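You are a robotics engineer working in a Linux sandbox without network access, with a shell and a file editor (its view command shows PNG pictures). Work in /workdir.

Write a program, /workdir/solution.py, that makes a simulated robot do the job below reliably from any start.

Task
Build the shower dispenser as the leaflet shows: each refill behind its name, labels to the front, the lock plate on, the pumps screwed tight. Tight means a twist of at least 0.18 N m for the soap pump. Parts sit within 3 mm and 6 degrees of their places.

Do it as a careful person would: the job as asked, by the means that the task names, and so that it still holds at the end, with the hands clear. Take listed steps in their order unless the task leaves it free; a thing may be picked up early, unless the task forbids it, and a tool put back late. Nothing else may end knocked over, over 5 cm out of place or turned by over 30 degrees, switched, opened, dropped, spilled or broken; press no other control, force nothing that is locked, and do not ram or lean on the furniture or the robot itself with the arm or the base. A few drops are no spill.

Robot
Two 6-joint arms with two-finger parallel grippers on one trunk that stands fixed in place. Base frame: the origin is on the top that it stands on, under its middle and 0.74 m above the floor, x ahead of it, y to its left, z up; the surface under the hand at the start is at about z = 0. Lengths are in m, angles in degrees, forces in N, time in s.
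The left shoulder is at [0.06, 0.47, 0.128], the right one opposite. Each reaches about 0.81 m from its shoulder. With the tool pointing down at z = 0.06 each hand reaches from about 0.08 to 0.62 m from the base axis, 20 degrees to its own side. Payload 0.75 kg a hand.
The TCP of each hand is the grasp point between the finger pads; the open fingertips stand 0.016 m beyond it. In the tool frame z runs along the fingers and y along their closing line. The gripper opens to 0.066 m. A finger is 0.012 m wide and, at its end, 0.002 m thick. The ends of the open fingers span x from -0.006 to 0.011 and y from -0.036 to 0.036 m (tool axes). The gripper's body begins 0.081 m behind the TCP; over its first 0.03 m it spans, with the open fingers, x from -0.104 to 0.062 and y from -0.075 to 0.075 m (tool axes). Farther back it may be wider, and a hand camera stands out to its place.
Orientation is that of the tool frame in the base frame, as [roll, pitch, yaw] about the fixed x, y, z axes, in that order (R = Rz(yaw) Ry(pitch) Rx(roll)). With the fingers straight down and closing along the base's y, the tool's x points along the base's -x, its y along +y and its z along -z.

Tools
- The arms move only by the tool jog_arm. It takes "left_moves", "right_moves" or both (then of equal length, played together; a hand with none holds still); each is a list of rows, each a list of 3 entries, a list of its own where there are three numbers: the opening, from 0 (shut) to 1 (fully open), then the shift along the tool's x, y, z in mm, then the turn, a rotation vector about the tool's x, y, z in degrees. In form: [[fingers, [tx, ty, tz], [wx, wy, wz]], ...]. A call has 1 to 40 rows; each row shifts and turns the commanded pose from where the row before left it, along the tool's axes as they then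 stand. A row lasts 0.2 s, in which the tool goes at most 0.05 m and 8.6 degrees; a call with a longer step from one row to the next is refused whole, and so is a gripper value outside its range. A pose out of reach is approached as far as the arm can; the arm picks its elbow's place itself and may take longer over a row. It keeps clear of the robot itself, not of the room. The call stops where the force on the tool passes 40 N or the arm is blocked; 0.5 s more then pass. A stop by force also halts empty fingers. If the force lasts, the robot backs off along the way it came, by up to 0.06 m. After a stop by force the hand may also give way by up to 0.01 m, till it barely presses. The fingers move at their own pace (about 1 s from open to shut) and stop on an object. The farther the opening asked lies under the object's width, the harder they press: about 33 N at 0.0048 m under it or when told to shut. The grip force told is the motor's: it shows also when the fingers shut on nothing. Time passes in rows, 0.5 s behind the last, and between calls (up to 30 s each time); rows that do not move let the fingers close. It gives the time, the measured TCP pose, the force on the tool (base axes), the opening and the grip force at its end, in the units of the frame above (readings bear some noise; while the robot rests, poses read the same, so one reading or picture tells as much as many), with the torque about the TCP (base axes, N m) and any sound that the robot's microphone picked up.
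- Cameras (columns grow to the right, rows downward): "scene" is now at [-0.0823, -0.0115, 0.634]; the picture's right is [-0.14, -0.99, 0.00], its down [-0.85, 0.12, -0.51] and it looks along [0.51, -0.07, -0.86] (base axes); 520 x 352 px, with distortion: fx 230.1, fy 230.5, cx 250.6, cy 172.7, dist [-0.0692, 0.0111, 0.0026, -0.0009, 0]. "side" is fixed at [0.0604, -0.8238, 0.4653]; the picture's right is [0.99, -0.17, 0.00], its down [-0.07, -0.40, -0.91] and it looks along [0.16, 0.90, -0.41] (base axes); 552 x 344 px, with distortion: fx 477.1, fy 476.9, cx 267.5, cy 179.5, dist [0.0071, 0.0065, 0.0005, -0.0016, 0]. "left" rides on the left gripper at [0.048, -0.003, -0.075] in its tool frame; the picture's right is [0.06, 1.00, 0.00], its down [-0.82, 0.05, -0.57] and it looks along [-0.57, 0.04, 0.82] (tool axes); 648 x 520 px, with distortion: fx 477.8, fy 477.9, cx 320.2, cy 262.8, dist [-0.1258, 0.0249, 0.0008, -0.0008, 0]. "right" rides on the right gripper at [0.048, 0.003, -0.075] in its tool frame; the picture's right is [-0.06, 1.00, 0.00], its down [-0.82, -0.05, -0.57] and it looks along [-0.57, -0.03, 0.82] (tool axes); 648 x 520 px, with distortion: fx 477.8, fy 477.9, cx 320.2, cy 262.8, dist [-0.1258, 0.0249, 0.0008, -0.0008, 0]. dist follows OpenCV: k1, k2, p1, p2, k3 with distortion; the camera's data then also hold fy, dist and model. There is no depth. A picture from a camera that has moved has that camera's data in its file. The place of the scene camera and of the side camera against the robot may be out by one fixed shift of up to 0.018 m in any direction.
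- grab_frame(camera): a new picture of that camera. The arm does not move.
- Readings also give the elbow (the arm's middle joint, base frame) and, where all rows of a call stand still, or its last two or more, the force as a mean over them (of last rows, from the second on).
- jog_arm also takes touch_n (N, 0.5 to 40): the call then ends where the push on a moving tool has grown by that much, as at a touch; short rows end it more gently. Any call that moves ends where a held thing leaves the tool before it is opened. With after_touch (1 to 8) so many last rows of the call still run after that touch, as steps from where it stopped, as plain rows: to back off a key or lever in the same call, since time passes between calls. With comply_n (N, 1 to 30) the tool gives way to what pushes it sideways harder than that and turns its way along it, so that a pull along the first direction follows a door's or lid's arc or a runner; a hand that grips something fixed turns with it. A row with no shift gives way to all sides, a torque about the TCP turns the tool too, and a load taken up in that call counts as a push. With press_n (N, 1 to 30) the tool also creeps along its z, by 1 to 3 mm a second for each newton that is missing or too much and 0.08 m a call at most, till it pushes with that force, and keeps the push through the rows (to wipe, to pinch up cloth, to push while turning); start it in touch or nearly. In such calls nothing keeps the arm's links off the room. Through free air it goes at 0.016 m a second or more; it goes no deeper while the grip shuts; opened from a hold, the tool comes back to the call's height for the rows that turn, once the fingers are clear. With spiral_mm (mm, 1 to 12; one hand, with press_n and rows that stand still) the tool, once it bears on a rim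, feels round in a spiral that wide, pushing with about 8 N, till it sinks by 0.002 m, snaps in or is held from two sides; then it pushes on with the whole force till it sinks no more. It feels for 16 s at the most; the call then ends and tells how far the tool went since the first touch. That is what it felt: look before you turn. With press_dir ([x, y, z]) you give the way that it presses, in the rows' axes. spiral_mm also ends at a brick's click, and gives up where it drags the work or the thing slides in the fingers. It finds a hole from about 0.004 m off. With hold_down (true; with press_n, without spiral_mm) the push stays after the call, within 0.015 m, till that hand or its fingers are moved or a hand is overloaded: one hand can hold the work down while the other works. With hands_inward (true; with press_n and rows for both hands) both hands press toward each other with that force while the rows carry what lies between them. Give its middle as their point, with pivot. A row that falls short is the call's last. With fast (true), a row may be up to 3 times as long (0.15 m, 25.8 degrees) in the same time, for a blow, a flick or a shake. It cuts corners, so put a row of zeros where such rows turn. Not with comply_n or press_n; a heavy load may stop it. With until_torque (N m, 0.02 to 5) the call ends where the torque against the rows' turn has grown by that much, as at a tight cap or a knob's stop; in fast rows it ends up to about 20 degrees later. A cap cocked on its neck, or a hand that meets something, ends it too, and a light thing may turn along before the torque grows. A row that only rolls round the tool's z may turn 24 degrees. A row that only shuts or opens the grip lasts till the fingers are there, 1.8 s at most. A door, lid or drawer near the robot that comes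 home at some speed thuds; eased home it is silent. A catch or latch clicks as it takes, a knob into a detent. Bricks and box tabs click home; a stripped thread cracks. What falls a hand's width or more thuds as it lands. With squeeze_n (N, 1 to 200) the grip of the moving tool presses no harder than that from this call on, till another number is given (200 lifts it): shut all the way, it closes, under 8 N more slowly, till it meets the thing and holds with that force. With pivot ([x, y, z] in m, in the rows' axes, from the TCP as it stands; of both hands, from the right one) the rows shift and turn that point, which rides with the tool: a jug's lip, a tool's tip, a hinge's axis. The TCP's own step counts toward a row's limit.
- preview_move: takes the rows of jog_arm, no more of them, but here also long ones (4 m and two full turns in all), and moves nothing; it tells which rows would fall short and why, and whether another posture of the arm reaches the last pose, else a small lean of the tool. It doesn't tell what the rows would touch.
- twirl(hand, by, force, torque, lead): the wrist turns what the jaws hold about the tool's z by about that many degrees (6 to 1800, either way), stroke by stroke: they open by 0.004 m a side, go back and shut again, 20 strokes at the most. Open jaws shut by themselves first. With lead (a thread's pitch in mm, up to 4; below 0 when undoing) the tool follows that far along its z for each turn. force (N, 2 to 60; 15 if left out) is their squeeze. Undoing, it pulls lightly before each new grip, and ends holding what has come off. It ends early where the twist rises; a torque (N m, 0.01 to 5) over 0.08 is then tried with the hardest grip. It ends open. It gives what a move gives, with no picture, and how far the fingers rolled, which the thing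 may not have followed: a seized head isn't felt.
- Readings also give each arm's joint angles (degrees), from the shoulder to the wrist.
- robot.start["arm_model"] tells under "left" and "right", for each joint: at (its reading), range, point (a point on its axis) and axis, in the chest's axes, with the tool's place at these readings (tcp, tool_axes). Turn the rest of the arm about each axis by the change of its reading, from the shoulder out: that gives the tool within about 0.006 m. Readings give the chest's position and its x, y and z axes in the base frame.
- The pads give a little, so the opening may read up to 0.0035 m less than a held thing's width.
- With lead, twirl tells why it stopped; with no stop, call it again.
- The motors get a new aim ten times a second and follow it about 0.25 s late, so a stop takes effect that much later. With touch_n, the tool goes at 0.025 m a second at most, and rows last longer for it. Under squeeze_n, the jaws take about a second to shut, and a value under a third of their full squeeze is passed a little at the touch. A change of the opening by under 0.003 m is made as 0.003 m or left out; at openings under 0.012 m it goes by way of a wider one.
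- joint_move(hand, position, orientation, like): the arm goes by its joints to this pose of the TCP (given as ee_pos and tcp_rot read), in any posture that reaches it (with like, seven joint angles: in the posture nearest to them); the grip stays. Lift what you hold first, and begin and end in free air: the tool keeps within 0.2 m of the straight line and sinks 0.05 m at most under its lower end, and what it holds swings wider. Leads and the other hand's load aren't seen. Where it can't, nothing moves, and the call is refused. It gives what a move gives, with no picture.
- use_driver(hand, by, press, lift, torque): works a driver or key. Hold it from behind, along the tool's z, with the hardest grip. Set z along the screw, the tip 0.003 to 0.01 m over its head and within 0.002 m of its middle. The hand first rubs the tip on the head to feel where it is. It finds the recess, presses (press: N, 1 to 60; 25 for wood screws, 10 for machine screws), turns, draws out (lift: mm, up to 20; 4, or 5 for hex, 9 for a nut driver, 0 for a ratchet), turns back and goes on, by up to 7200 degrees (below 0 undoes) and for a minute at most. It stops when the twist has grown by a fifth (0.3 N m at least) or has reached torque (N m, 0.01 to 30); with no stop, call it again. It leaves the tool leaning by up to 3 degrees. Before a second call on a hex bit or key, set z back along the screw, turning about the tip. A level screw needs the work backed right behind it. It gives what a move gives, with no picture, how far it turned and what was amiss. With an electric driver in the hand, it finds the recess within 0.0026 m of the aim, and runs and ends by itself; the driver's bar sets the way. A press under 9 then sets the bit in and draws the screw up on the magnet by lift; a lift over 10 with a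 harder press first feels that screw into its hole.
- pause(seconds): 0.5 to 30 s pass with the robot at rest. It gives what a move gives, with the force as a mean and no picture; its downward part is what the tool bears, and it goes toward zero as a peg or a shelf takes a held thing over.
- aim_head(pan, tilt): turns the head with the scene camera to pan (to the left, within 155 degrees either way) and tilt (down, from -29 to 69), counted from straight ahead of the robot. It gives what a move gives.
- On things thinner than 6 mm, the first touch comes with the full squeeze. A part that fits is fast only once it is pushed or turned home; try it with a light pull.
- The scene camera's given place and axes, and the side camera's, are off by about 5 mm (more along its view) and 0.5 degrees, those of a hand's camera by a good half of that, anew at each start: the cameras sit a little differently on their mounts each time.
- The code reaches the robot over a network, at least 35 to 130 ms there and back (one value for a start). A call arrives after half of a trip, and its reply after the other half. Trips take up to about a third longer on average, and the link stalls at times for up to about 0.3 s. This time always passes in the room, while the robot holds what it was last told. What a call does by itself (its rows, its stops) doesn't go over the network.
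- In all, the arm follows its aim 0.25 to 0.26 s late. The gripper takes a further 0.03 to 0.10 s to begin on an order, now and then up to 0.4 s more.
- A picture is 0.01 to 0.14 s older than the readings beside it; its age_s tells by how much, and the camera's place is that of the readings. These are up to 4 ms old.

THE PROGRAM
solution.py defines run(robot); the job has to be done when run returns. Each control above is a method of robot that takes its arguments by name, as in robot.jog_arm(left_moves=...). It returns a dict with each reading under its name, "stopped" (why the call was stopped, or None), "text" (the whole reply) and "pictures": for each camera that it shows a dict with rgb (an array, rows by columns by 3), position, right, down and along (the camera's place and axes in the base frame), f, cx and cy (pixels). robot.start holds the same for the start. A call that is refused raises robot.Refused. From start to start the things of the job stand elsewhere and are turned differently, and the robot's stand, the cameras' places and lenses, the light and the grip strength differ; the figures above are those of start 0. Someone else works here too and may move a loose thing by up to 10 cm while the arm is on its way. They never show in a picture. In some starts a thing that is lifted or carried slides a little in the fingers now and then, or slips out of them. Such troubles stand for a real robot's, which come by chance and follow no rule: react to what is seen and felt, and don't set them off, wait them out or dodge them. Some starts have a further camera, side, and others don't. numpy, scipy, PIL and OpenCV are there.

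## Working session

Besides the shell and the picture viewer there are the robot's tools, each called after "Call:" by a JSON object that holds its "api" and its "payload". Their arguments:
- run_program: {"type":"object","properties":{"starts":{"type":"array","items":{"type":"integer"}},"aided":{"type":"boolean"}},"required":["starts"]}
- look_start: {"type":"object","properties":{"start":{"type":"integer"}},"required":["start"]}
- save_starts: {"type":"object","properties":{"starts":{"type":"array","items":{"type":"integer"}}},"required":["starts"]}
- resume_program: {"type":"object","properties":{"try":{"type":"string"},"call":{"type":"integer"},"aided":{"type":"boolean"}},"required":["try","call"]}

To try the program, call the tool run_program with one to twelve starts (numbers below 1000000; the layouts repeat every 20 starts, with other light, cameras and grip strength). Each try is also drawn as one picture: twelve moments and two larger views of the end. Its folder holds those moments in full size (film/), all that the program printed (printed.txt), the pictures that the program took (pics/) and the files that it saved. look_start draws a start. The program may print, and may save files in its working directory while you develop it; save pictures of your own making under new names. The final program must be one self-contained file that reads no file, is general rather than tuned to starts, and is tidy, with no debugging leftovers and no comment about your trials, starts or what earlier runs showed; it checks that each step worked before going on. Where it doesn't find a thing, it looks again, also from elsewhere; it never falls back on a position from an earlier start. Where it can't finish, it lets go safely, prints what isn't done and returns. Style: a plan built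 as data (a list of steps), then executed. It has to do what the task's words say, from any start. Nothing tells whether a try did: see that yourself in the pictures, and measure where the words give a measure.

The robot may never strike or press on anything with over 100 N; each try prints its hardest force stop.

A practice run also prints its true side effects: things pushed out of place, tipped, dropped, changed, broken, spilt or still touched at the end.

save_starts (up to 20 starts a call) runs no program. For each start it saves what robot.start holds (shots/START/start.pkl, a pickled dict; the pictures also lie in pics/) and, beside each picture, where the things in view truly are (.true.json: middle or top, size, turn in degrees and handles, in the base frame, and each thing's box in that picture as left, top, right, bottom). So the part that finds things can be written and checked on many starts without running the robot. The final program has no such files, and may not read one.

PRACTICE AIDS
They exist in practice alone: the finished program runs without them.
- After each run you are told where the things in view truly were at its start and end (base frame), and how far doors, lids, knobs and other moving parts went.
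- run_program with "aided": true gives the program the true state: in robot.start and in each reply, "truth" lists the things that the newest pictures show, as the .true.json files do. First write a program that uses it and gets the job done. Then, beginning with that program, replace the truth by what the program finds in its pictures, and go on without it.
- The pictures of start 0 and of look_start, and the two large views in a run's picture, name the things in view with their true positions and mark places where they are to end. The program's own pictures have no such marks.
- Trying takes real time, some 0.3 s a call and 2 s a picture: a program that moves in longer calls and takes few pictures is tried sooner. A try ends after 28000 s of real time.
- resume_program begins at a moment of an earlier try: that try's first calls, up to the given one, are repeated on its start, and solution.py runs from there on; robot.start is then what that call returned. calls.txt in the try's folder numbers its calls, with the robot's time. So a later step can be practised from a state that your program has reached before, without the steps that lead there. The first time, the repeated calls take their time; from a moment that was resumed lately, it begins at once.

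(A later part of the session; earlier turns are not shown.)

Call:
{"api": "run_program", "payload": {"starts": [6], "aided": true}}

```text
start 6: the program ran to its end; ended at 105 s after 196 calls; force stops 0; side effects: none; picture: runs/004_start6/film.png
truly, at the start (base frame, m): dispenser holder middle [0.351, -0.079, 0.07], turned -96.0 degrees; shampoo refill middle [0.407, 0.166, 0.06], turned 2.0 degrees; conditioner refill middle [0.371, 0.271, 0.06], turned -75.0 degrees; body wash refill middle [0.27, 0.185, 0.06], turned -120.0 degrees; lock plate middle [0.234, -0.015, 0.019], turned -83.0 degrees; soap pump middle [0.281, -0.345, 0.07], turned 5.0 degrees; soap pump middle [0.345, -0.339, 0.07], turned 5.0 degrees; soap pump middle [0.411, -0.333, 0.07], turned 5.0 degrees; pump stand middle [0.345, -0.331, 0.037], turned -85.0 degrees; plate rest middle [0.234, -0.015, 0.008], turned -83.0 degrees; leaflet middle [0.622, -0.108, 0.133], turned -94.0 degrees
truly, at the end (base frame, m): dispenser holder middle [0.351, -0.079, 0.07], turned -96.0 degrees; shampoo refill middle [0.407, 0.166, 0.06], turned 2.0 degrees; conditioner refill middle [0.371, 0.271, 0.06], turned -75.0 degrees; body wash refill middle [0.27, 0.185, 0.06], turned -120.0 degrees; lock plate middle [0.234, -0.015, 0.019], turned -83.0 degrees; soap pump middle [0.281, -0.345, 0.07], turned 5.0 degrees; soap pump middle [0.345, -0.339, 0.07], turned 5.0 degrees; soap pump middle [0.411, -0.333, 0.07], turned 5.0 degrees; plate rest middle [0.234, -0.015, 0.008], turned -83.0 degrees; pump stand middle [0.345, -0.331, 0.037], turned -85.0 degrees; leaflet middle [0.622, -0.108, 0.133], turned -94.0 degrees
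1.4] [-0.4, 1.7, -0.9] [64.6, 46.6, 0.0, 24.7, -0.1, 109.0, 62.9] 83.0
[0, 0, 0] [0, 0, -0.5] 1 -> [ 0.1 -2.1  2.9] [ 0.2 -0.2  1. ] [-0.3, 3.0, -0.4] [64.6, 46.6, 0.0, 24.7, -0.1, 109.0, 63.2] 84.0
[0, 0, 0] [0, 0, -0.5] 1 -> [ 0.3 -1.4  0.7] [ 0.3 -0.3  0.4] [-5.8, 10.3, -4.0] [64.6, 46.5, 0.0, 24.4, -0.1, 109.3, 63.8] 84.9
[0, 0, 0] [0, 0, -0.5] 1 -> [ 0.1 -0.6 -1.2] [ 0.1 -0.5 -0. ] [-6.1, 13.0, -4.3] [64.6, 46.6, 0.0, 23.7, -0.4, 109.9, 64.2] 85.8
[5.0, 0, 0] [0, 0, 0] 1 -> [ 4.1 -3.9 10.2] [-0.6 -0.1 -0.4] [4.0, -7.3, 1.0] [65.2, 46.8, 0.0, 25.6, -0.3, 108.7, 65.1] 87.1
[-5.0, 0, 0] [0, 0, 0] 1 -> [ 3.6 -3.4 -0.8] [ 0.2 -0.4 -0.5] [-6.0, 12.5, -5.1] [65.1, 47.3, 0.0, 22.5, -0.3, 110.4, 65.1] 88.0
[-5.0, 0, 0] [0, 0, 0] 1 -> [-1.8 -3.1 -1.6] [ 0.2 -0.4 -0.6] [-2.3, 5.9, -0.7] [64.6, 50.1, 0.0, 16.7, -0.3, 113.3, 64.7] 89.1
[5.0, 0, 0] [0, 0, 0] 1 -> [-2.1 -3.5  9.2] [-0.6  0.  -0.5] [6.5, -13.1, 2.7] [64.6, 48.9, 0.0, 21.3, -0.3, 110.8, 64.6] 90.0
[0, 5.0, 0] [0, 0, 0] 1 -> [-0.1  1.   9.2] [-0.5 -0.1 -0.5] [8.3, -17.0, 4.5] [64.6, 45.1, 0.0, 28.7, -0.3, 107.2, 64.6] 91.0
[0, -5.0, 0] [0, 0, 0] 1 -> [ 0.1  0.7 -0.9] [ 0.2 -0.4 -0.5] [-6.3, 13.8, -4.7] [64.6, 45.7, 0.0, 25.6, -0.3, 109.0, 64.6] 91.9
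[0, -5.0, 0] [0, 0, 0] 1 -> [-0.7 -3.6 -1.3] [ 0.2 -0.4 -0.5] [-3.3, 8.8, -2.8] [64.7, 49.9, 0.0, 17.3, -0.3, 113.0, 64.7] 92.8
[0, 5.0, 0] [0, 0, 0] 1 -> [-0.1 -2.4  7.3] [-0.3 -0.2 -0.5] [7.1, -13.4, 2.9] [64.7, 47.1, 0.0, 24.4, -0.3, 109.2, 64.7] 93.9
[0, 0, 5.0] [0, 0, 0] 1 -> [-0.2 -2.8 15. ] [-0.6  0.  -0.4] [8.3, -16.1, 3.8] [64.7, 46.4, 0.0, 27.3, -0.3, 107.4, 64.7] 94.8
[0, 0, -5.0] [0, 0, 0] 1 -> [ 1.1 -0.1 12.6] [-1.   0.2 -0.4] [-0.4, 1.6, -4.3] [64.7, 46.2, 0.0, 27.3, -0.3, 108.1, 64.7] 95.8
[0, 0, -5.0] [0, 0, 0] 1 -> [ 1.6  0.9 -5.2] [ 0.3 -0.4 -0.5] [-4.7, 13.8, -5.0] [64.7, 46.1, 0.0, 23.9, -0.3, 110.1, 64.7] 96.7
[0, 0, 5.0] [0, 0, 0] 1 -> [ 0.3 -1.8  4.5] [ 0.  -0.3 -0.4] [5.2, -10.2, 3.2] [64.7, 46.3, 0.0, 25.4, -0.3, 108.7, 64.7] 97.6
[0, 0, -10] [0, 0, 0] 4 -> [  1.1  -0.2 -12.6] [ 0.5 -0.5 -0.5] [-2.2, 2.9, 0.9] [64.7, 50.5, 0.0, 13.8, -0.3, 115.7, 64.8] 98.8
[0, 0, 10] [0, 0, 0] 4 -> [ 0.2 -1.8 39.2] [-0.6 -0.1 -0.4] [6.6, -13.9, 2.3] [64.7, 43.1, 0.0, 38.2, -0.3, 99.7, 64.7] 100.8
[0, 0, -10] [0, 0, 0] 4 -> [  1.4  -0.1 -13.1] [ 0.5 -0.5 -0.5] [-0.7, 1.6, 0.5] [64.7, 50.8, 0.0, 13.1, -0.3, 116.0, 64.8] 102.8
[0, 0, 10] [0, 0, 0] 4 -> [ 0.5 -1.7 38.9] [-0.6  0.  -0.4] [6.7, -17.1, 3.8] [64.7, 43.1, 0.0, 38.3, -0.3, 99.7, 64.7] 104.8
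```

```bash
cd /workdir; cat $(ls -d runs/* | tail -1)/printed.txt
```

```text
1 jog_arm t 1.6 stop None [] real 0.72
   err mm [ 2.8  3.9 -1. ] deg [ 0.2 -0.2 -0.2] F [3.9, 3.4, 3.2] [-0.01, -0.08, -0.12] [36.7, -21.1, 0.0, 97.7, 0.1, 103.1, 36.8]
2 jog_arm t 3.2 stop None [] real 0.67
   err mm [1.7 1.5 0.8] deg [ 0.5  0.2 -0.3] F [-4.3, 11.3, -5.4] [0.04, -0.03, -0.06] [64.5, 46.8, 0.0, 23.7, 0.0, 110.0, 64.1]
[0, 0, 0] [0, 0, 0] 1 -> [-1.  -2.2  1.7] [ 0.3 -0.2 -0.2] [4.5, -8.3, 4.0] [64.5, 47.5, 0.0, 22.7, 0.0, 110.1, 64.3] 4.0
[0, 0, 0] [0, 0, 0] 1 -> [-1.7 -2.   6. ] [-0.2 -0.2 -0.4] [5.6, -11.5, 3.8] [64.5, 47.5, 0.0, 23.6, -0.2, 109.6, 64.4] 5.0
[0, 0, 0] [0, 0, 0] 1 -> [-1.7 -2.   5.9] [-0.2 -0.2 -0.4] [5.2, -11.1, 3.4] [64.5, 47.4, 0.0, 23.7, -0.2, 109.6, 64.4] 5.9
[0, 0, 0] [0, 0, 0] 1 -> [-1.6 -2.   5.9] [-0.2 -0.2 -0.4] [5.9, -11.0, 2.5] [64.5, 47.4, 0.0, 23.7, -0.2, 109.6, 64.4] 6.8
11 pause t 10.6 stop None [] real 1.31
time_s: 10.6
left_ee_pos: [0.2941, -0.0194, 0.1851]
left_tcp_rot: [179.3, 0.0, -179.9]
left_ft_force: [5.0, -9.7, 1.7]
left_mean force: [5.08, -9.67, 2.78]
left_ft_torque: [0.06, 0.06, -0.08]
left_opening: 0.066
left_finger_force: 0.1
left_joint angles: [64.5, 47.4, 0.0, 23.8, -0.2, 109.6, 64.5]
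left_elbow: [0.1721, 0.2341, 0.287]
right_ee_pos: [0.2517, -0.3272, 0.2987]
right_tcp_rot: [179.9, 0.1, 179.8]
right_ft_force: [3.5, 3.0, 2.2]
right_mean force: [2.52, 3.05, 2.21]
right_ft_torque: [0.01, -0.1, -0.11]
right_opening: 0.066
right_finger_force: 0.1
right_joint angles: [36.6, -21.3, 0.0, 98.0, 0.1, 103.2, 36.8]
right_elbow: [0.0171, -0.502, 0.4292]
chest position: [0.0, 0.0, 0.1282]
chest axes: [[1.0, 0.0, 0.0], [0.0, 1.0, 0.0], [0.0, 0.0, 1.0]]
head pan, tilt: [-6.2, 50.7]
[0, 0, 0] [0, 0, 0] 1 -> [-1.3 -1.9  5.6] [-0.2 -0.2 -0.4] [4.6, -9.3, 1.9] [64.5, 47.3, 0.0, 23.8, -0.2, 109.6, 64.5] 11.4
[1.0, 0, 0] [0, 0, 0] 1 -> [-1.5 -2.1  9. ] [-0.4 -0.1 -0.4] [6.5, -14.2, 3.1] [64.5, 47.4, 0.0, 24.3, -0.2, 109.3, 64.5] 12.2
[1.0, 0, 0] [0, 0, 0] 1 -> [ 0.1 -1.8 10. ] [-0.5  0.  -0.5] [8.9, -14.8, 3.4] [64.7, 46.8, 0.0, 25.7, -0.3, 108.6, 64.7] 13.3
[1.0, 0, 0] [0, 0, 0] 1 -> [ 1.6 -1.7  9.1] [-0.5  0.  -0.5] [8.8, -16.8, 4.5] [64.8, 46.2, 0.0, 26.5, -0.3, 108.2, 64.8] 14.2
[1.0, 0, 0] [0, 0, 0] 1 -> [ 2.  -1.4  9.8] [-0.6  0.  -0.5] [8.0, -16.2, 3.5] [64.8, 45.9, 0.0, 27.3, -0.3, 107.8, 64.9] 15.2
[1.0, 0, 0] [0, 0, 0] 1 -> [ 3.7 -2.2  9.9] [-0.6  0.  -0.4] [8.3, -15.5, 4.3] [65.0, 45.9, 0.0, 27.3, -0.3, 107.8, 65.0] 16.1
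[1.0, 0, 0] [0, 0, 0] 1 -> [ 4.1 -2.  10.2] [-0.5  0.  -0.5] [7.6, -15.9, 5.5] [65.1, 45.6, 0.0, 28.0, -0.3, 107.4, 65.1] 17.0
[1.0, 0, 0] [0, 0, 0] 1 -> [ 4.5 -2.1 10.5] [-0.5 -0.1 -0.5] [8.9, -16.7, 4.9] [65.1, 45.4, 0.0, 28.4, -0.3, 107.2, 65.2] 17.9
[1.0, 0, 0] [0, 0, 0] 1 -> [ 6.7 -3.  10.8] [-0.5 -0.1 -0.4] [5.2, -9.5, 2.0] [65.4, 45.3, 0.0, 28.6, -0.3, 107.1, 65.4] 18.9
[-1.0, 0, 0] [0, 0, 0] 1 -> [ 7.2 -2.2  7.5] [-0.5 -0.1 -0.4] [-2.9, 7.3, -4.9] [65.4, 45.2, 0.0, 28.2, -0.3, 107.6, 65.4] 19.8
[-1.0, 0, 0] [0, 0, 0] 1 -> [ 7.2 -2.3  7.2] [-0.5 -0.1 -0.4] [-1.8, 3.1, -2.7] [65.4, 45.2, 0.0, 28.1, -0.3, 107.6, 65.4] 20.8
[-1.0, 0, 0] [0, 0, 0] 1 -> [ 7.  -2.7  7. ] [-0.3 -0.2 -0.4] [0.4, -0.6, -0.9] [65.4, 45.2, 0.0, 28.1, -0.3, 107.5, 65.4] 21.9
[-1.0, 0, 0] [0, 0, 0] 1 -> [ 7.  -2.3  3.1] [-0.1 -0.3 -0.4] [-5.1, 10.9, -5.1] [65.4, 45.1, 0.0, 27.4, -0.3, 108.0, 65.4] 22.9
[-1.0, 0, 0] [0, 0, 0] 1 -> [ 7.  -2.1  2.7] [-0.1 -0.3 -0.4] [-4.4, 8.8, -3.7] [65.4, 45.1, 0.0, 27.3, -0.3, 108.1, 65.4] 23.8
[-1.0, 0, 0] [0, 0, 0] 1 -> [ 6.2 -2.3  0.1] [ 0.3 -0.4 -0.5] [-6.9, 14.5, -5.6] [65.3, 45.3, 0.0, 26.4, -0.3, 108.4, 65.4] 24.8
[-1.0, 0, 0] [0, 0, 0] 1 -> [ 5.3 -1.9 -0.6] [ 0.3 -0.4 -0.5] [-6.1, 14.0, -5.5] [65.2, 45.5, 0.0, 26.0, -0.3, 108.7, 65.3] 25.7
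[-1.0, 0, 0] [0, 0, 0] 1 -> [ 4.4 -2.4 -0.7] [ 0.2 -0.4 -0.5] [-7.0, 13.9, -4.7] [65.1, 46.1, 0.0, 24.9, -0.3, 109.2, 65.2] 26.6
[0, 1.0, 0] [0, 0, 0] 1 -> [ 3.3 -3.2  5.1] [ 0.  -0.3 -0.5] [4.8, -10.4, 2.8] [65.1, 46.3, 0.0, 25.6, -0.3, 108.5, 65.1] 27.6
[0, 1.0, 0] [0, 0, 0] 1 -> [ 3.  -3.2  5.6] [-0.1 -0.3 -0.5] [5.0, -12.5, 4.6] [65.0, 46.3, 0.0, 25.8, -0.3, 108.4, 65.1] 28.5
[0, 1.0, 0] [0, 0, 0] 1 -> [ 3.4 -1.8 10.1] [-0.6  0.  -0.5] [8.1, -16.9, 4.9] [65.0, 45.7, 0.0, 27.8, -0.3, 107.6, 65.1] 29.4
[0, 1.0, 0] [0, 0, 0] 1 -> [ 3.  -1.5 10.4] [-0.5 -0.1 -0.5] [6.8, -15.9, 4.5] [64.9, 45.5, 0.0, 28.1, -0.3, 107.4, 65.0] 30.4
[0, 1.0, 0] [0, 0, 0] 1 -> [ 2.6 -0.3 10.2] [-0.5 -0.1 -0.5] [8.5, -16.9, 3.7] [64.8, 45.0, 0.0, 29.2, -0.3, 106.9, 64.9] 31.3
[0, 1.0, 0] [0, 0, 0] 1 -> [ 2.3 -0.  10.2] [-0.5 -0.1 -0.5] [5.1, -10.5, 2.4] [64.8, 44.9, 0.0, 29.3, -0.3, 106.8, 64.9] 32.2
[0, 1.0, 0] [0, 0, 0] 1 -> [1.4 1.7 9.7] [-0.5 -0.1 -0.6] [7.0, -16.5, 4.1] [64.6, 44.3, 0.0, 30.2, -0.3, 106.5, 64.8] 33.3
[0, 1.0, 0] [0, 0, 0] 1 -> [ 1.6  3.  10.2] [-0.5 -0.1 -0.5] [7.9, -17.5, 4.8] [64.6, 43.4, 0.0, 32.1, -0.3, 105.5, 64.7] 34.2
[0, -1.0, 0] [0, 0, 0] 1 -> [1.9 4.3 9.4] [-0.7  0.  -0.5] [-3.3, 5.6, -3.8] [64.6, 43.3, 0.0, 32.0, -0.3, 105.8, 64.7] 35.1
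[0, -1.0, 0] [0, 0, 0] 1 -> [1.9 3.9 1.8] [ 0.  -0.3 -0.6] [-6.8, 12.5, -4.7] [64.6, 43.3, 0.0, 30.6, -0.3, 106.5, 64.7] 36.1
[0, -1.0, 0] [0, 0, 0] 1 -> [1.8 3.8 1.6] [ 0.  -0.3 -0.6] [-4.2, 8.2, -3.8] [64.6, 43.3, 0.0, 30.5, -0.3, 106.6, 64.7] 37.0
[0, -1.0, 0] [0, 0, 0] 1 -> [ 1.3  3.4 -0.4] [ 0.2 -0.4 -0.6] [-5.9, 11.2, -5.3] [64.6, 43.5, 0.0, 29.8, -0.3, 106.9, 64.7] 37.9
[0, -1.0, 0] [0, 0, 0] 1 -> [ 1.2  2.4 -0.4] [ 0.3 -0.4 -0.6] [-6.7, 15.2, -5.6] [64.6, 44.1, 0.0, 28.7, -0.3, 107.4, 64.7] 38.9
[0, -1.0, 0] [0, 0, 0] 1 -> [ 1.2  2.3 -0.6] [ 0.3 -0.5 -0.6] [-7.0, 13.5, -5.2] [64.6, 44.1, 0.0, 28.6, -0.3, 107.4, 64.7] 39.8
[0, -1.0, 0] [0, 0, 0] 1 -> [ 0.6  1.1 -0.1] [ 0.2 -0.4 -0.6] [-6.0, 14.3, -5.2] [64.6, 45.0, 0.0, 27.0, -0.3, 108.1, 64.7] 40.7
[0, -1.0, 0] [0, 0, 0] 1 -> [-0.1 -0.3 -1.2] [ 0.2 -0.4 -0.6] [-5.7, 13.4, -4.5] [64.6, 46.1, 0.0, 24.7, -0.3, 109.4, 64.7] 41.7
[0, 0, 1.0] [0, 0, 0] 1 -> [-0.6 -1.8  7.2] [-0.1 -0.2 -0.6] [5.9, -11.9, 3.2] [64.6, 46.4, 0.0, 25.8, -0.3, 108.4, 64.7] 42.6
[0, 0, 1.0] [0, 0, 0] 1 -> [-0.4 -1.3  6.9] [-0.3 -0.2 -0.6] [-1.6, 4.5, -2.6] [64.6, 46.3, 0.0, 25.9, -0.3, 108.5, 64.7] 43.6
[0, 0, 1.0] [0, 0, 0] 1 -> [-0.8 -2.5  9.1] [-0.1 -0.3 -0.5] [5.4, -11.8, 4.0] [64.6, 46.4, 0.0, 26.2, -0.3, 108.0, 64.7] 44.5
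[0, 0, 1.0] [0, 0, 0] 1 -> [-0.7 -2.5  9.4] [-0.1 -0.2 -0.5] [5.3, -11.4, 3.6] [64.6, 46.4, 0.0, 26.3, -0.3, 107.9, 64.7] 45.5
[0, 0, 1.0] [0, 0, 0] 1 -> [-0.7 -2.4  9.4] [-0.1 -0.2 -0.5] [1.9, -3.2, -0.1] [64.6, 46.4, 0.0, 26.3, -0.3, 107.9, 64.7] 46.4
[0, 0, 1.0] [0, 0, 0] 1 -> [-1.3 -3.2 15.4] [-0.4 -0.1 -0.5] [8.1, -15.8, 3.6] [64.6, 46.5, 0.0, 27.4, -0.3, 107.1, 64.7] 47.3
[0, 0, 1.0] [0, 0, 0] 1 -> [-1.  -3.2 16.4] [-0.5 -0.1 -0.5] [8.0, -15.6, 4.3] [64.6, 46.4, 0.0, 27.6, -0.3, 106.9, 64.7] 48.3
[0, 0, 1.0] [0, 0, 0] 1 -> [-1.2 -3.7 17.4] [-0.4 -0.1 -0.5] [7.7, -14.9, 4.6] [64.6, 46.4, 0.0, 27.8, -0.3, 106.7, 64.7] 49.4
[0, 0, -1.0] [0, 0, 0] 1 -> [-0.9 -3.3 17.5] [-0.5 -0.1 -0.5] [7.0, -16.7, 4.9] [64.6, 46.2, 0.0, 28.3, -0.3, 106.5, 64.7] 50.3
[0, 0, -1.0] [0, 0, 0] 1 -> [-0.7 -2.3 17.4] [-0.7  0.  -0.5] [1.3, -3.2, -1.0] [64.6, 46.1, 0.0, 28.4, -0.3, 106.7, 64.7] 51.2
[0, 0, -1.0] [0, 0, 0] 1 -> [-0.7 -2.2 17. ] [-0.7  0.  -0.5] [2.4, -3.1, -0.9] [64.7, 46.1, 0.0, 28.4, -0.3, 106.7, 64.7] 52.3
[0, 0, -1.0] [0, 0, 0] 1 -> [-0.2 -1.6 13.5] [-0.6  0.  -0.5] [0.0, 0.3, -2.2] [64.7, 46.0, 0.0, 27.8, -0.3, 107.2, 64.7] 53.2
[0, 0, -1.0] [0, 0, 0] 1 -> [ 0.1 -1.2 13.2] [-0.7  0.  -0.5] [-0.4, 2.0, -3.1] [64.7, 46.0, 0.0, 27.8, -0.3, 107.4, 64.7] 54.1
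[0, 0, -1.0] [0, 0, 0] 1 -> [ 0.4 -1.1  2.6] [ 0.2 -0.4 -0.5] [-5.1, 13.1, -5.2] [64.7, 45.8, 0.0, 26.0, -0.3, 108.4, 64.8] 55.2
[0, 0, -1.0] [0, 0, 0] 1 -> [ 0.3 -1.1  0.1] [ 0.2 -0.4 -0.5] [-5.4, 12.9, -4.9] [64.7, 46.5, 0.0, 24.3, -0.3, 109.4, 64.8] 56.1
[0, 0, -1.0] [0, 0, 0] 1 -> [ 0.4 -0.8 -0.3] [ 0.1 -0.4 -0.5] [-4.9, 11.4, -4.4] [64.7, 46.6, 0.0, 24.0, -0.3, 109.7, 64.8] 57.1
[0, 0, 0] [0.5, 0, 0] 1 -> [-0.2 -3.1  9.7] [ 0.  -0.2 -0.5] [7.5, -16.0, 4.2] [64.7, 46.2, 0.0, 26.8, -0.2, 107.5, 64.7] 58.0
[0, 0, 0] [0.5, 0, 0] 1 -> [ 0.2 -3.1 10.2] [ 0.5 -0.3 -0.4] [7.7, -16.6, 4.7] [64.7, 45.1, 0.0, 29.0, 0.0, 106.0, 64.7] 58.9
[0, 0, 0] [0.5, 0, 0] 1 -> [ 1.8 -4.2 10.1] [ 1.1  0.1 -0.3] [8.0, -17.3, 4.5] [64.7, 44.4, 0.0, 30.2, 0.5, 105.1, 64.7] 59.9
[0, 0, 0] [0.5, 0, 0] 1 -> [ 1.9 -4.2  9.9] [ 1.6 -0.2 -0.3] [7.6, -17.8, 4.2] [64.7, 43.4, 0.0, 32.1, 0.5, 103.6, 64.7] 60.8
[0, 0, 0] [0.5, 0, 0] 1 -> [ 1.8 -3.1  9.7] [ 2.  -0.  -0.4] [7.4, -17.6, 4.7] [64.5, 42.4, 0.0, 33.9, 0.9, 102.4, 64.7] 61.7
[0, 0, 0] [-0.5, 0, 0] 1 -> [ 2.5 -1.1  0.5] [ 2.2 -0.1 -0.4] [-6.9, 14.1, -5.2] [64.4, 42.2, 0.0, 32.3, 0.9, 104.0, 64.7] 62.7
[0, 0, 0] [-0.5, 0, 0] 1 -> [ 2.  -0.3 -0.4] [ 2.  -0.2 -0.4] [-7.2, 14.9, -6.3] [64.4, 42.3, 0.0, 32.1, 0.7, 104.3, 64.7] 63.6
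[0, 0, 0] [-0.5, 0, 0] 1 -> [ 0.6  0.5 -0.1] [ 1.3 -0.5 -0.6] [-6.4, 15.4, -6.1] [64.4, 43.2, 0.0, 30.4, 0.2, 105.5, 64.7] 64.6
[0, 0, 0] [-0.5, 0, 0] 1 -> [ 0.2  0.1 -0.5] [ 0.6 -0.2 -0.6] [-6.8, 14.2, -4.9] [64.4, 45.3, 0.0, 26.4, 0.1, 108.2, 64.7] 65.5
[0, 0, 0] [-0.5, 0, 0] 1 -> [-0.8  0.2 -0.4] [ 0.4 -0.4 -0.6] [-7.0, 13.1, -5.5] [64.5, 45.5, 0.0, 26.0, -0.2, 108.5, 64.6] 66.5
[0, 0, 0] [0, 0.5, 0] 1 -> [-0.8 -0.1 -0.6] [ 0.1 -0.2 -0.6] [-6.0, 13.1, -5.5] [64.5, 46.5, 0.0, 24.0, -0.1, 109.8, 64.6] 67.4
[0, 0, 0] [0, 0.5, 0] 1 -> [ 1.8 -0.8 -0.1] [ 0.3  0.5 -0.3] [-5.7, 12.9, -4.3] [64.5, 46.7, 0.0, 23.8, 0.6, 110.0, 64.6] 68.4
[0, 0, 0] [0, 0.5, 0] 1 -> [ 3.8 -1.5 -0.2] [0.4 1.2 0. ] [-6.4, 13.0, -5.4] [64.5, 47.0, 0.0, 23.3, 1.4, 110.4, 64.6] 69.4
[0, 0, 0] [0, 0.5, 0] 1 -> [ 3.8 -1.5 -0.3] [0.5 1.2 0. ] [-6.2, 12.1, -4.8] [64.4, 47.0, 0.0, 23.2, 1.4, 110.5, 64.6] 70.3
[0, 0, 0] [0, 0.5, 0] 1 -> [ 4.  -2.  -0.9] [0.1 1.9 0. ] [-3.8, 8.0, -2.3] [64.3, 50.1, 0.0, 17.1, 1.9, 114.1, 64.7] 71.2
[0, 0, 0] [0, -0.5, 0] 1 -> [ 2.4 -4.3 10.6] [-0.4  2.2 -0.2] [5.8, -11.5, 1.9] [64.3, 49.9, 0.0, 19.8, 2.0, 112.1, 64.8] 72.2
[0, 0, 0] [0, -0.5, 0] 1 -> [ 0.6 -3.4  9.7] [-0.3  1.5 -0.4] [5.8, -14.3, 2.6] [64.3, 48.8, 0.0, 21.8, 1.3, 110.9, 64.8] 73.2
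[0, 0, 0] [0, -0.5, 0] 1 -> [ 0.4 -0.8  3. ] [-0.3  1.  -0.6] [-3.6, 8.3, -4.1] [64.3, 48.3, 0.0, 21.4, 0.9, 111.5, 64.8] 74.2
[0, 0, 0] [0, -0.5, 0] 1 -> [-1.5 -2.  10.1] [-0.5  0.7 -0.7] [6.3, -14.3, 3.2] [64.3, 48.1, 0.0, 23.2, 0.4, 110.0, 64.8] 75.3
[0, 0, 0] [0, -0.5, 0] 1 -> [-0.8 -2.2  9.7] [-0.3  0.  -0.6] [8.4, -14.8, 3.8] [64.6, 46.5, 0.0, 26.2, -0.1, 108.1, 64.8] 76.2
[0, 0, 0] [0, 0, 0.5] 1 -> [-0.8 -2.1  9.8] [-0.3  0.  -0.6] [4.9, -10.1, 1.8] [64.6, 46.4, 0.0, 26.3, -0.2, 108.1, 64.8] 77.2
[0, 0, 0] [0, 0, 0.5] 1 -> [ 0.1 -1.   7.4] [-0.4 -0.   0.3] [-2.7, 6.0, -3.6] [64.6, 46.3, 0.0, 26.0, -0.1, 108.6, 63.9] 78.1
[0, 0, 0] [0, 0, 0.5] 1 -> [-0.3 -0.5  0.1] [ 0.2 -0.4  0.6] [-5.9, 12.6, -4.2] [64.6, 46.2, 0.0, 24.8, -0.2, 109.2, 63.5] 79.2
[0, 0, 0] [0, 0, 0.5] 1 -> [-0.2 -0.3 -0.8] [ 0.3 -0.4  0.8] [-6.0, 12.9, -5.3] [64.6, 46.2, 0.0, 24.5, -0.2, 109.4, 63.3] 80.2
[0, 0, 0] [0, 0, 0.5] 1 -> [-0.4 -1.1  0.5] [ 0.2 -0.5  1.5] [2.4, -3.6, 1.6] [64.6, 46.6, 0.0, 24.1, -0.4, 109.4, 62.6] 81.2
[0, 0, 0] [0, 0, -0.5] 1 -> [-0.  -2.1  3. ] [ 0.2 -0.2  1.7] [-0.8, 3.5, -1.5] [64.6, 46.6, 0.0, 24.7, -0.1, 109.0, 62.5] 82.1
[0, 0, 0] [0, 0, -0.5] 1 -> [-0.  -2.1  3. ] [ 0.2 -0.2  1.4] [-0.4, 1.7, -0.9] [64.6, 46.6, 0.0, 24.7, -0.1, 109.0, 62.9] 83.0
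[0, 0, 0] [0, 0, -0.5] 1 -> [ 0.1 -2.1  2.9] [ 0.2 -0.2  1. ] [-0.3, 3.0, -0.4] [64.6, 46.6, 0.0, 24.7, -0.1, 109.0, 63.2] 84.0
[0, 0, 0] [0, 0, -0.5] 1 -> [ 0.3 -1.4  0.7] [ 0.3 -0.3  0.4] [-5.8, 10.3, -4.0] [64.6, 46.5, 0.0, 24.4, -0.1, 109.3, 63.8] 84.9
[0, 0, 0] [0, 0, -0.5] 1 -> [ 0.1 -0.6 -1.2] [ 0.1 -0.5 -0. ] [-6.1, 13.0, -4.3] [64.6, 46.6, 0.0, 23.7, -0.4, 109.9, 64.2] 85.8
[5.0, 0, 0] [0, 0, 0] 1 -> [ 4.1 -3.9 10.2] [-0.6 -0.1 -0.4] [4.0, -7.3, 1.0] [65.2, 46.8, 0.0, 25.6, -0.3, 108.7, 65.1] 87.1
[-5.0, 0, 0] [0, 0, 0] 1 -> [ 3.6 -3.4 -0.8] [ 0.2 -0.4 -0.5] [-6.0, 12.5, -5.1] [65.1, 47.3, 0.0, 22.5, -0.3, 110.4, 65.1] 88.0
[-5.0, 0, 0] [0, 0, 0] 1 -> [-1.8 -3.1 -1.6] [ 0.2 -0.4 -0.6] [-2.3, 5.9, -0.7] [64.6, 50.1, 0.0, 16.7, -0.3, 113.3, 64.7] 89.1
[5.0, 0, 0] [0, 0, 0] 1 -> [-2.1 -3.5  9.2] [-0.6  0.  -0.5] [6.5, -13.1, 2.7] [64.6, 48.9, 0.0, 21.3, -0.3, 110.8, 64.6] 90.0
[0, 5.0, 0] [0, 0, 0] 1 -> [-0.1  1.   9.2] [-0.5 -0.1 -0.5] [8.3, -17.0, 4.5] [64.6, 45.1, 0.0, 28.7, -0.3, 107.2, 64.6] 91.0
[0, -5.0, 0] [0, 0, 0] 1 -> [ 0.1  0.7 -0.9] [ 0.2 -0.4 -0.5] [-6.3, 13.8, -4.7] [64.6, 45.7, 0.0, 25.6, -0.3, 109.0, 64.6] 91.9
[0, -5.0, 0] [0, 0, 0] 1 -> [-0.7 -3.6 -1.3] [ 0.2 -0.4 -0.5] [-3.3, 8.8, -2.8] [64.7, 49.9, 0.0, 17.3, -0.3, 113.0, 64.7] 92.8
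[0, 5.0, 0] [0, 0, 0] 1 -> [-0.1 -2.4  7.3] [-0.3 -0.2 -0.5] [7.1, -13.4, 2.9] [64.7, 47.1, 0.0, 24.4, -0.3, 109.2, 64.7] 93.9
[0, 0, 5.0] [0, 0, 0] 1 -> [-0.2 -2.8 15. ] [-0.6  0.  -0.4] [8.3, -16.1, 3.8] [64.7, 46.4, 0.0, 27.3, -0.3, 107.4, 64.7] 94.8
[0, 0, -5.0] [0, 0, 0] 1 -> [ 1.1 -0.1 12.6] [-1.   0.2 -0.4] [-0.4, 1.6, -4.3] [64.7, 46.2, 0.0, 27.3, -0.3, 108.1, 64.7] 95.8
[0, 0, -5.0] [0, 0, 0] 1 -> [ 1.6  0.9 -5.2] [ 0.3 -0.4 -0.5] [-4.7, 13.8, -5.0] [64.7, 46.1, 0.0, 23.9, -0.3, 110.1, 64.7] 96.7
[0, 0, 5.0] [0, 0, 0] 1 -> [ 0.3 -1.8  4.5] [ 0.  -0.3 -0.4] [5.2, -10.2, 3.2] [64.7, 46.3, 0.0, 25.4, -0.3, 108.7, 64.7] 97.6
[0, 0, -10] [0, 0, 0] 4 -> [  1.1  -0.2 -12.6] [ 0.5 -0.5 -0.5] [-2.2, 2.9, 0.9] [64.7, 50.5, 0.0, 13.8, -0.3, 115.7, 64.8] 98.8
[0, 0, 10] [0, 0, 0] 4 -> [ 0.2 -1.8 39.2] [-0.6 -0.1 -0.4] [6.6, -13.9, 2.3] [64.7, 43.1, 0.0, 38.2, -0.3, 99.7, 64.7] 100.8
[0, 0, -10] [0, 0, 0] 4 -> [  1.4  -0.1 -13.1] [ 0.5 -0.5 -0.5] [-0.7, 1.6, 0.5] [64.7, 50.8, 0.0, 13.1, -0.3, 116.0, 64.8] 102.8
[0, 0, 10] [0, 0, 0] 4 -> [ 0.5 -1.7 38.9] [-0.6  0.  -0.4] [6.7, -17.1, 3.8] [64.7, 43.1, 0.0, 38.3, -0.3, 99.7, 64.7] 104.8
```

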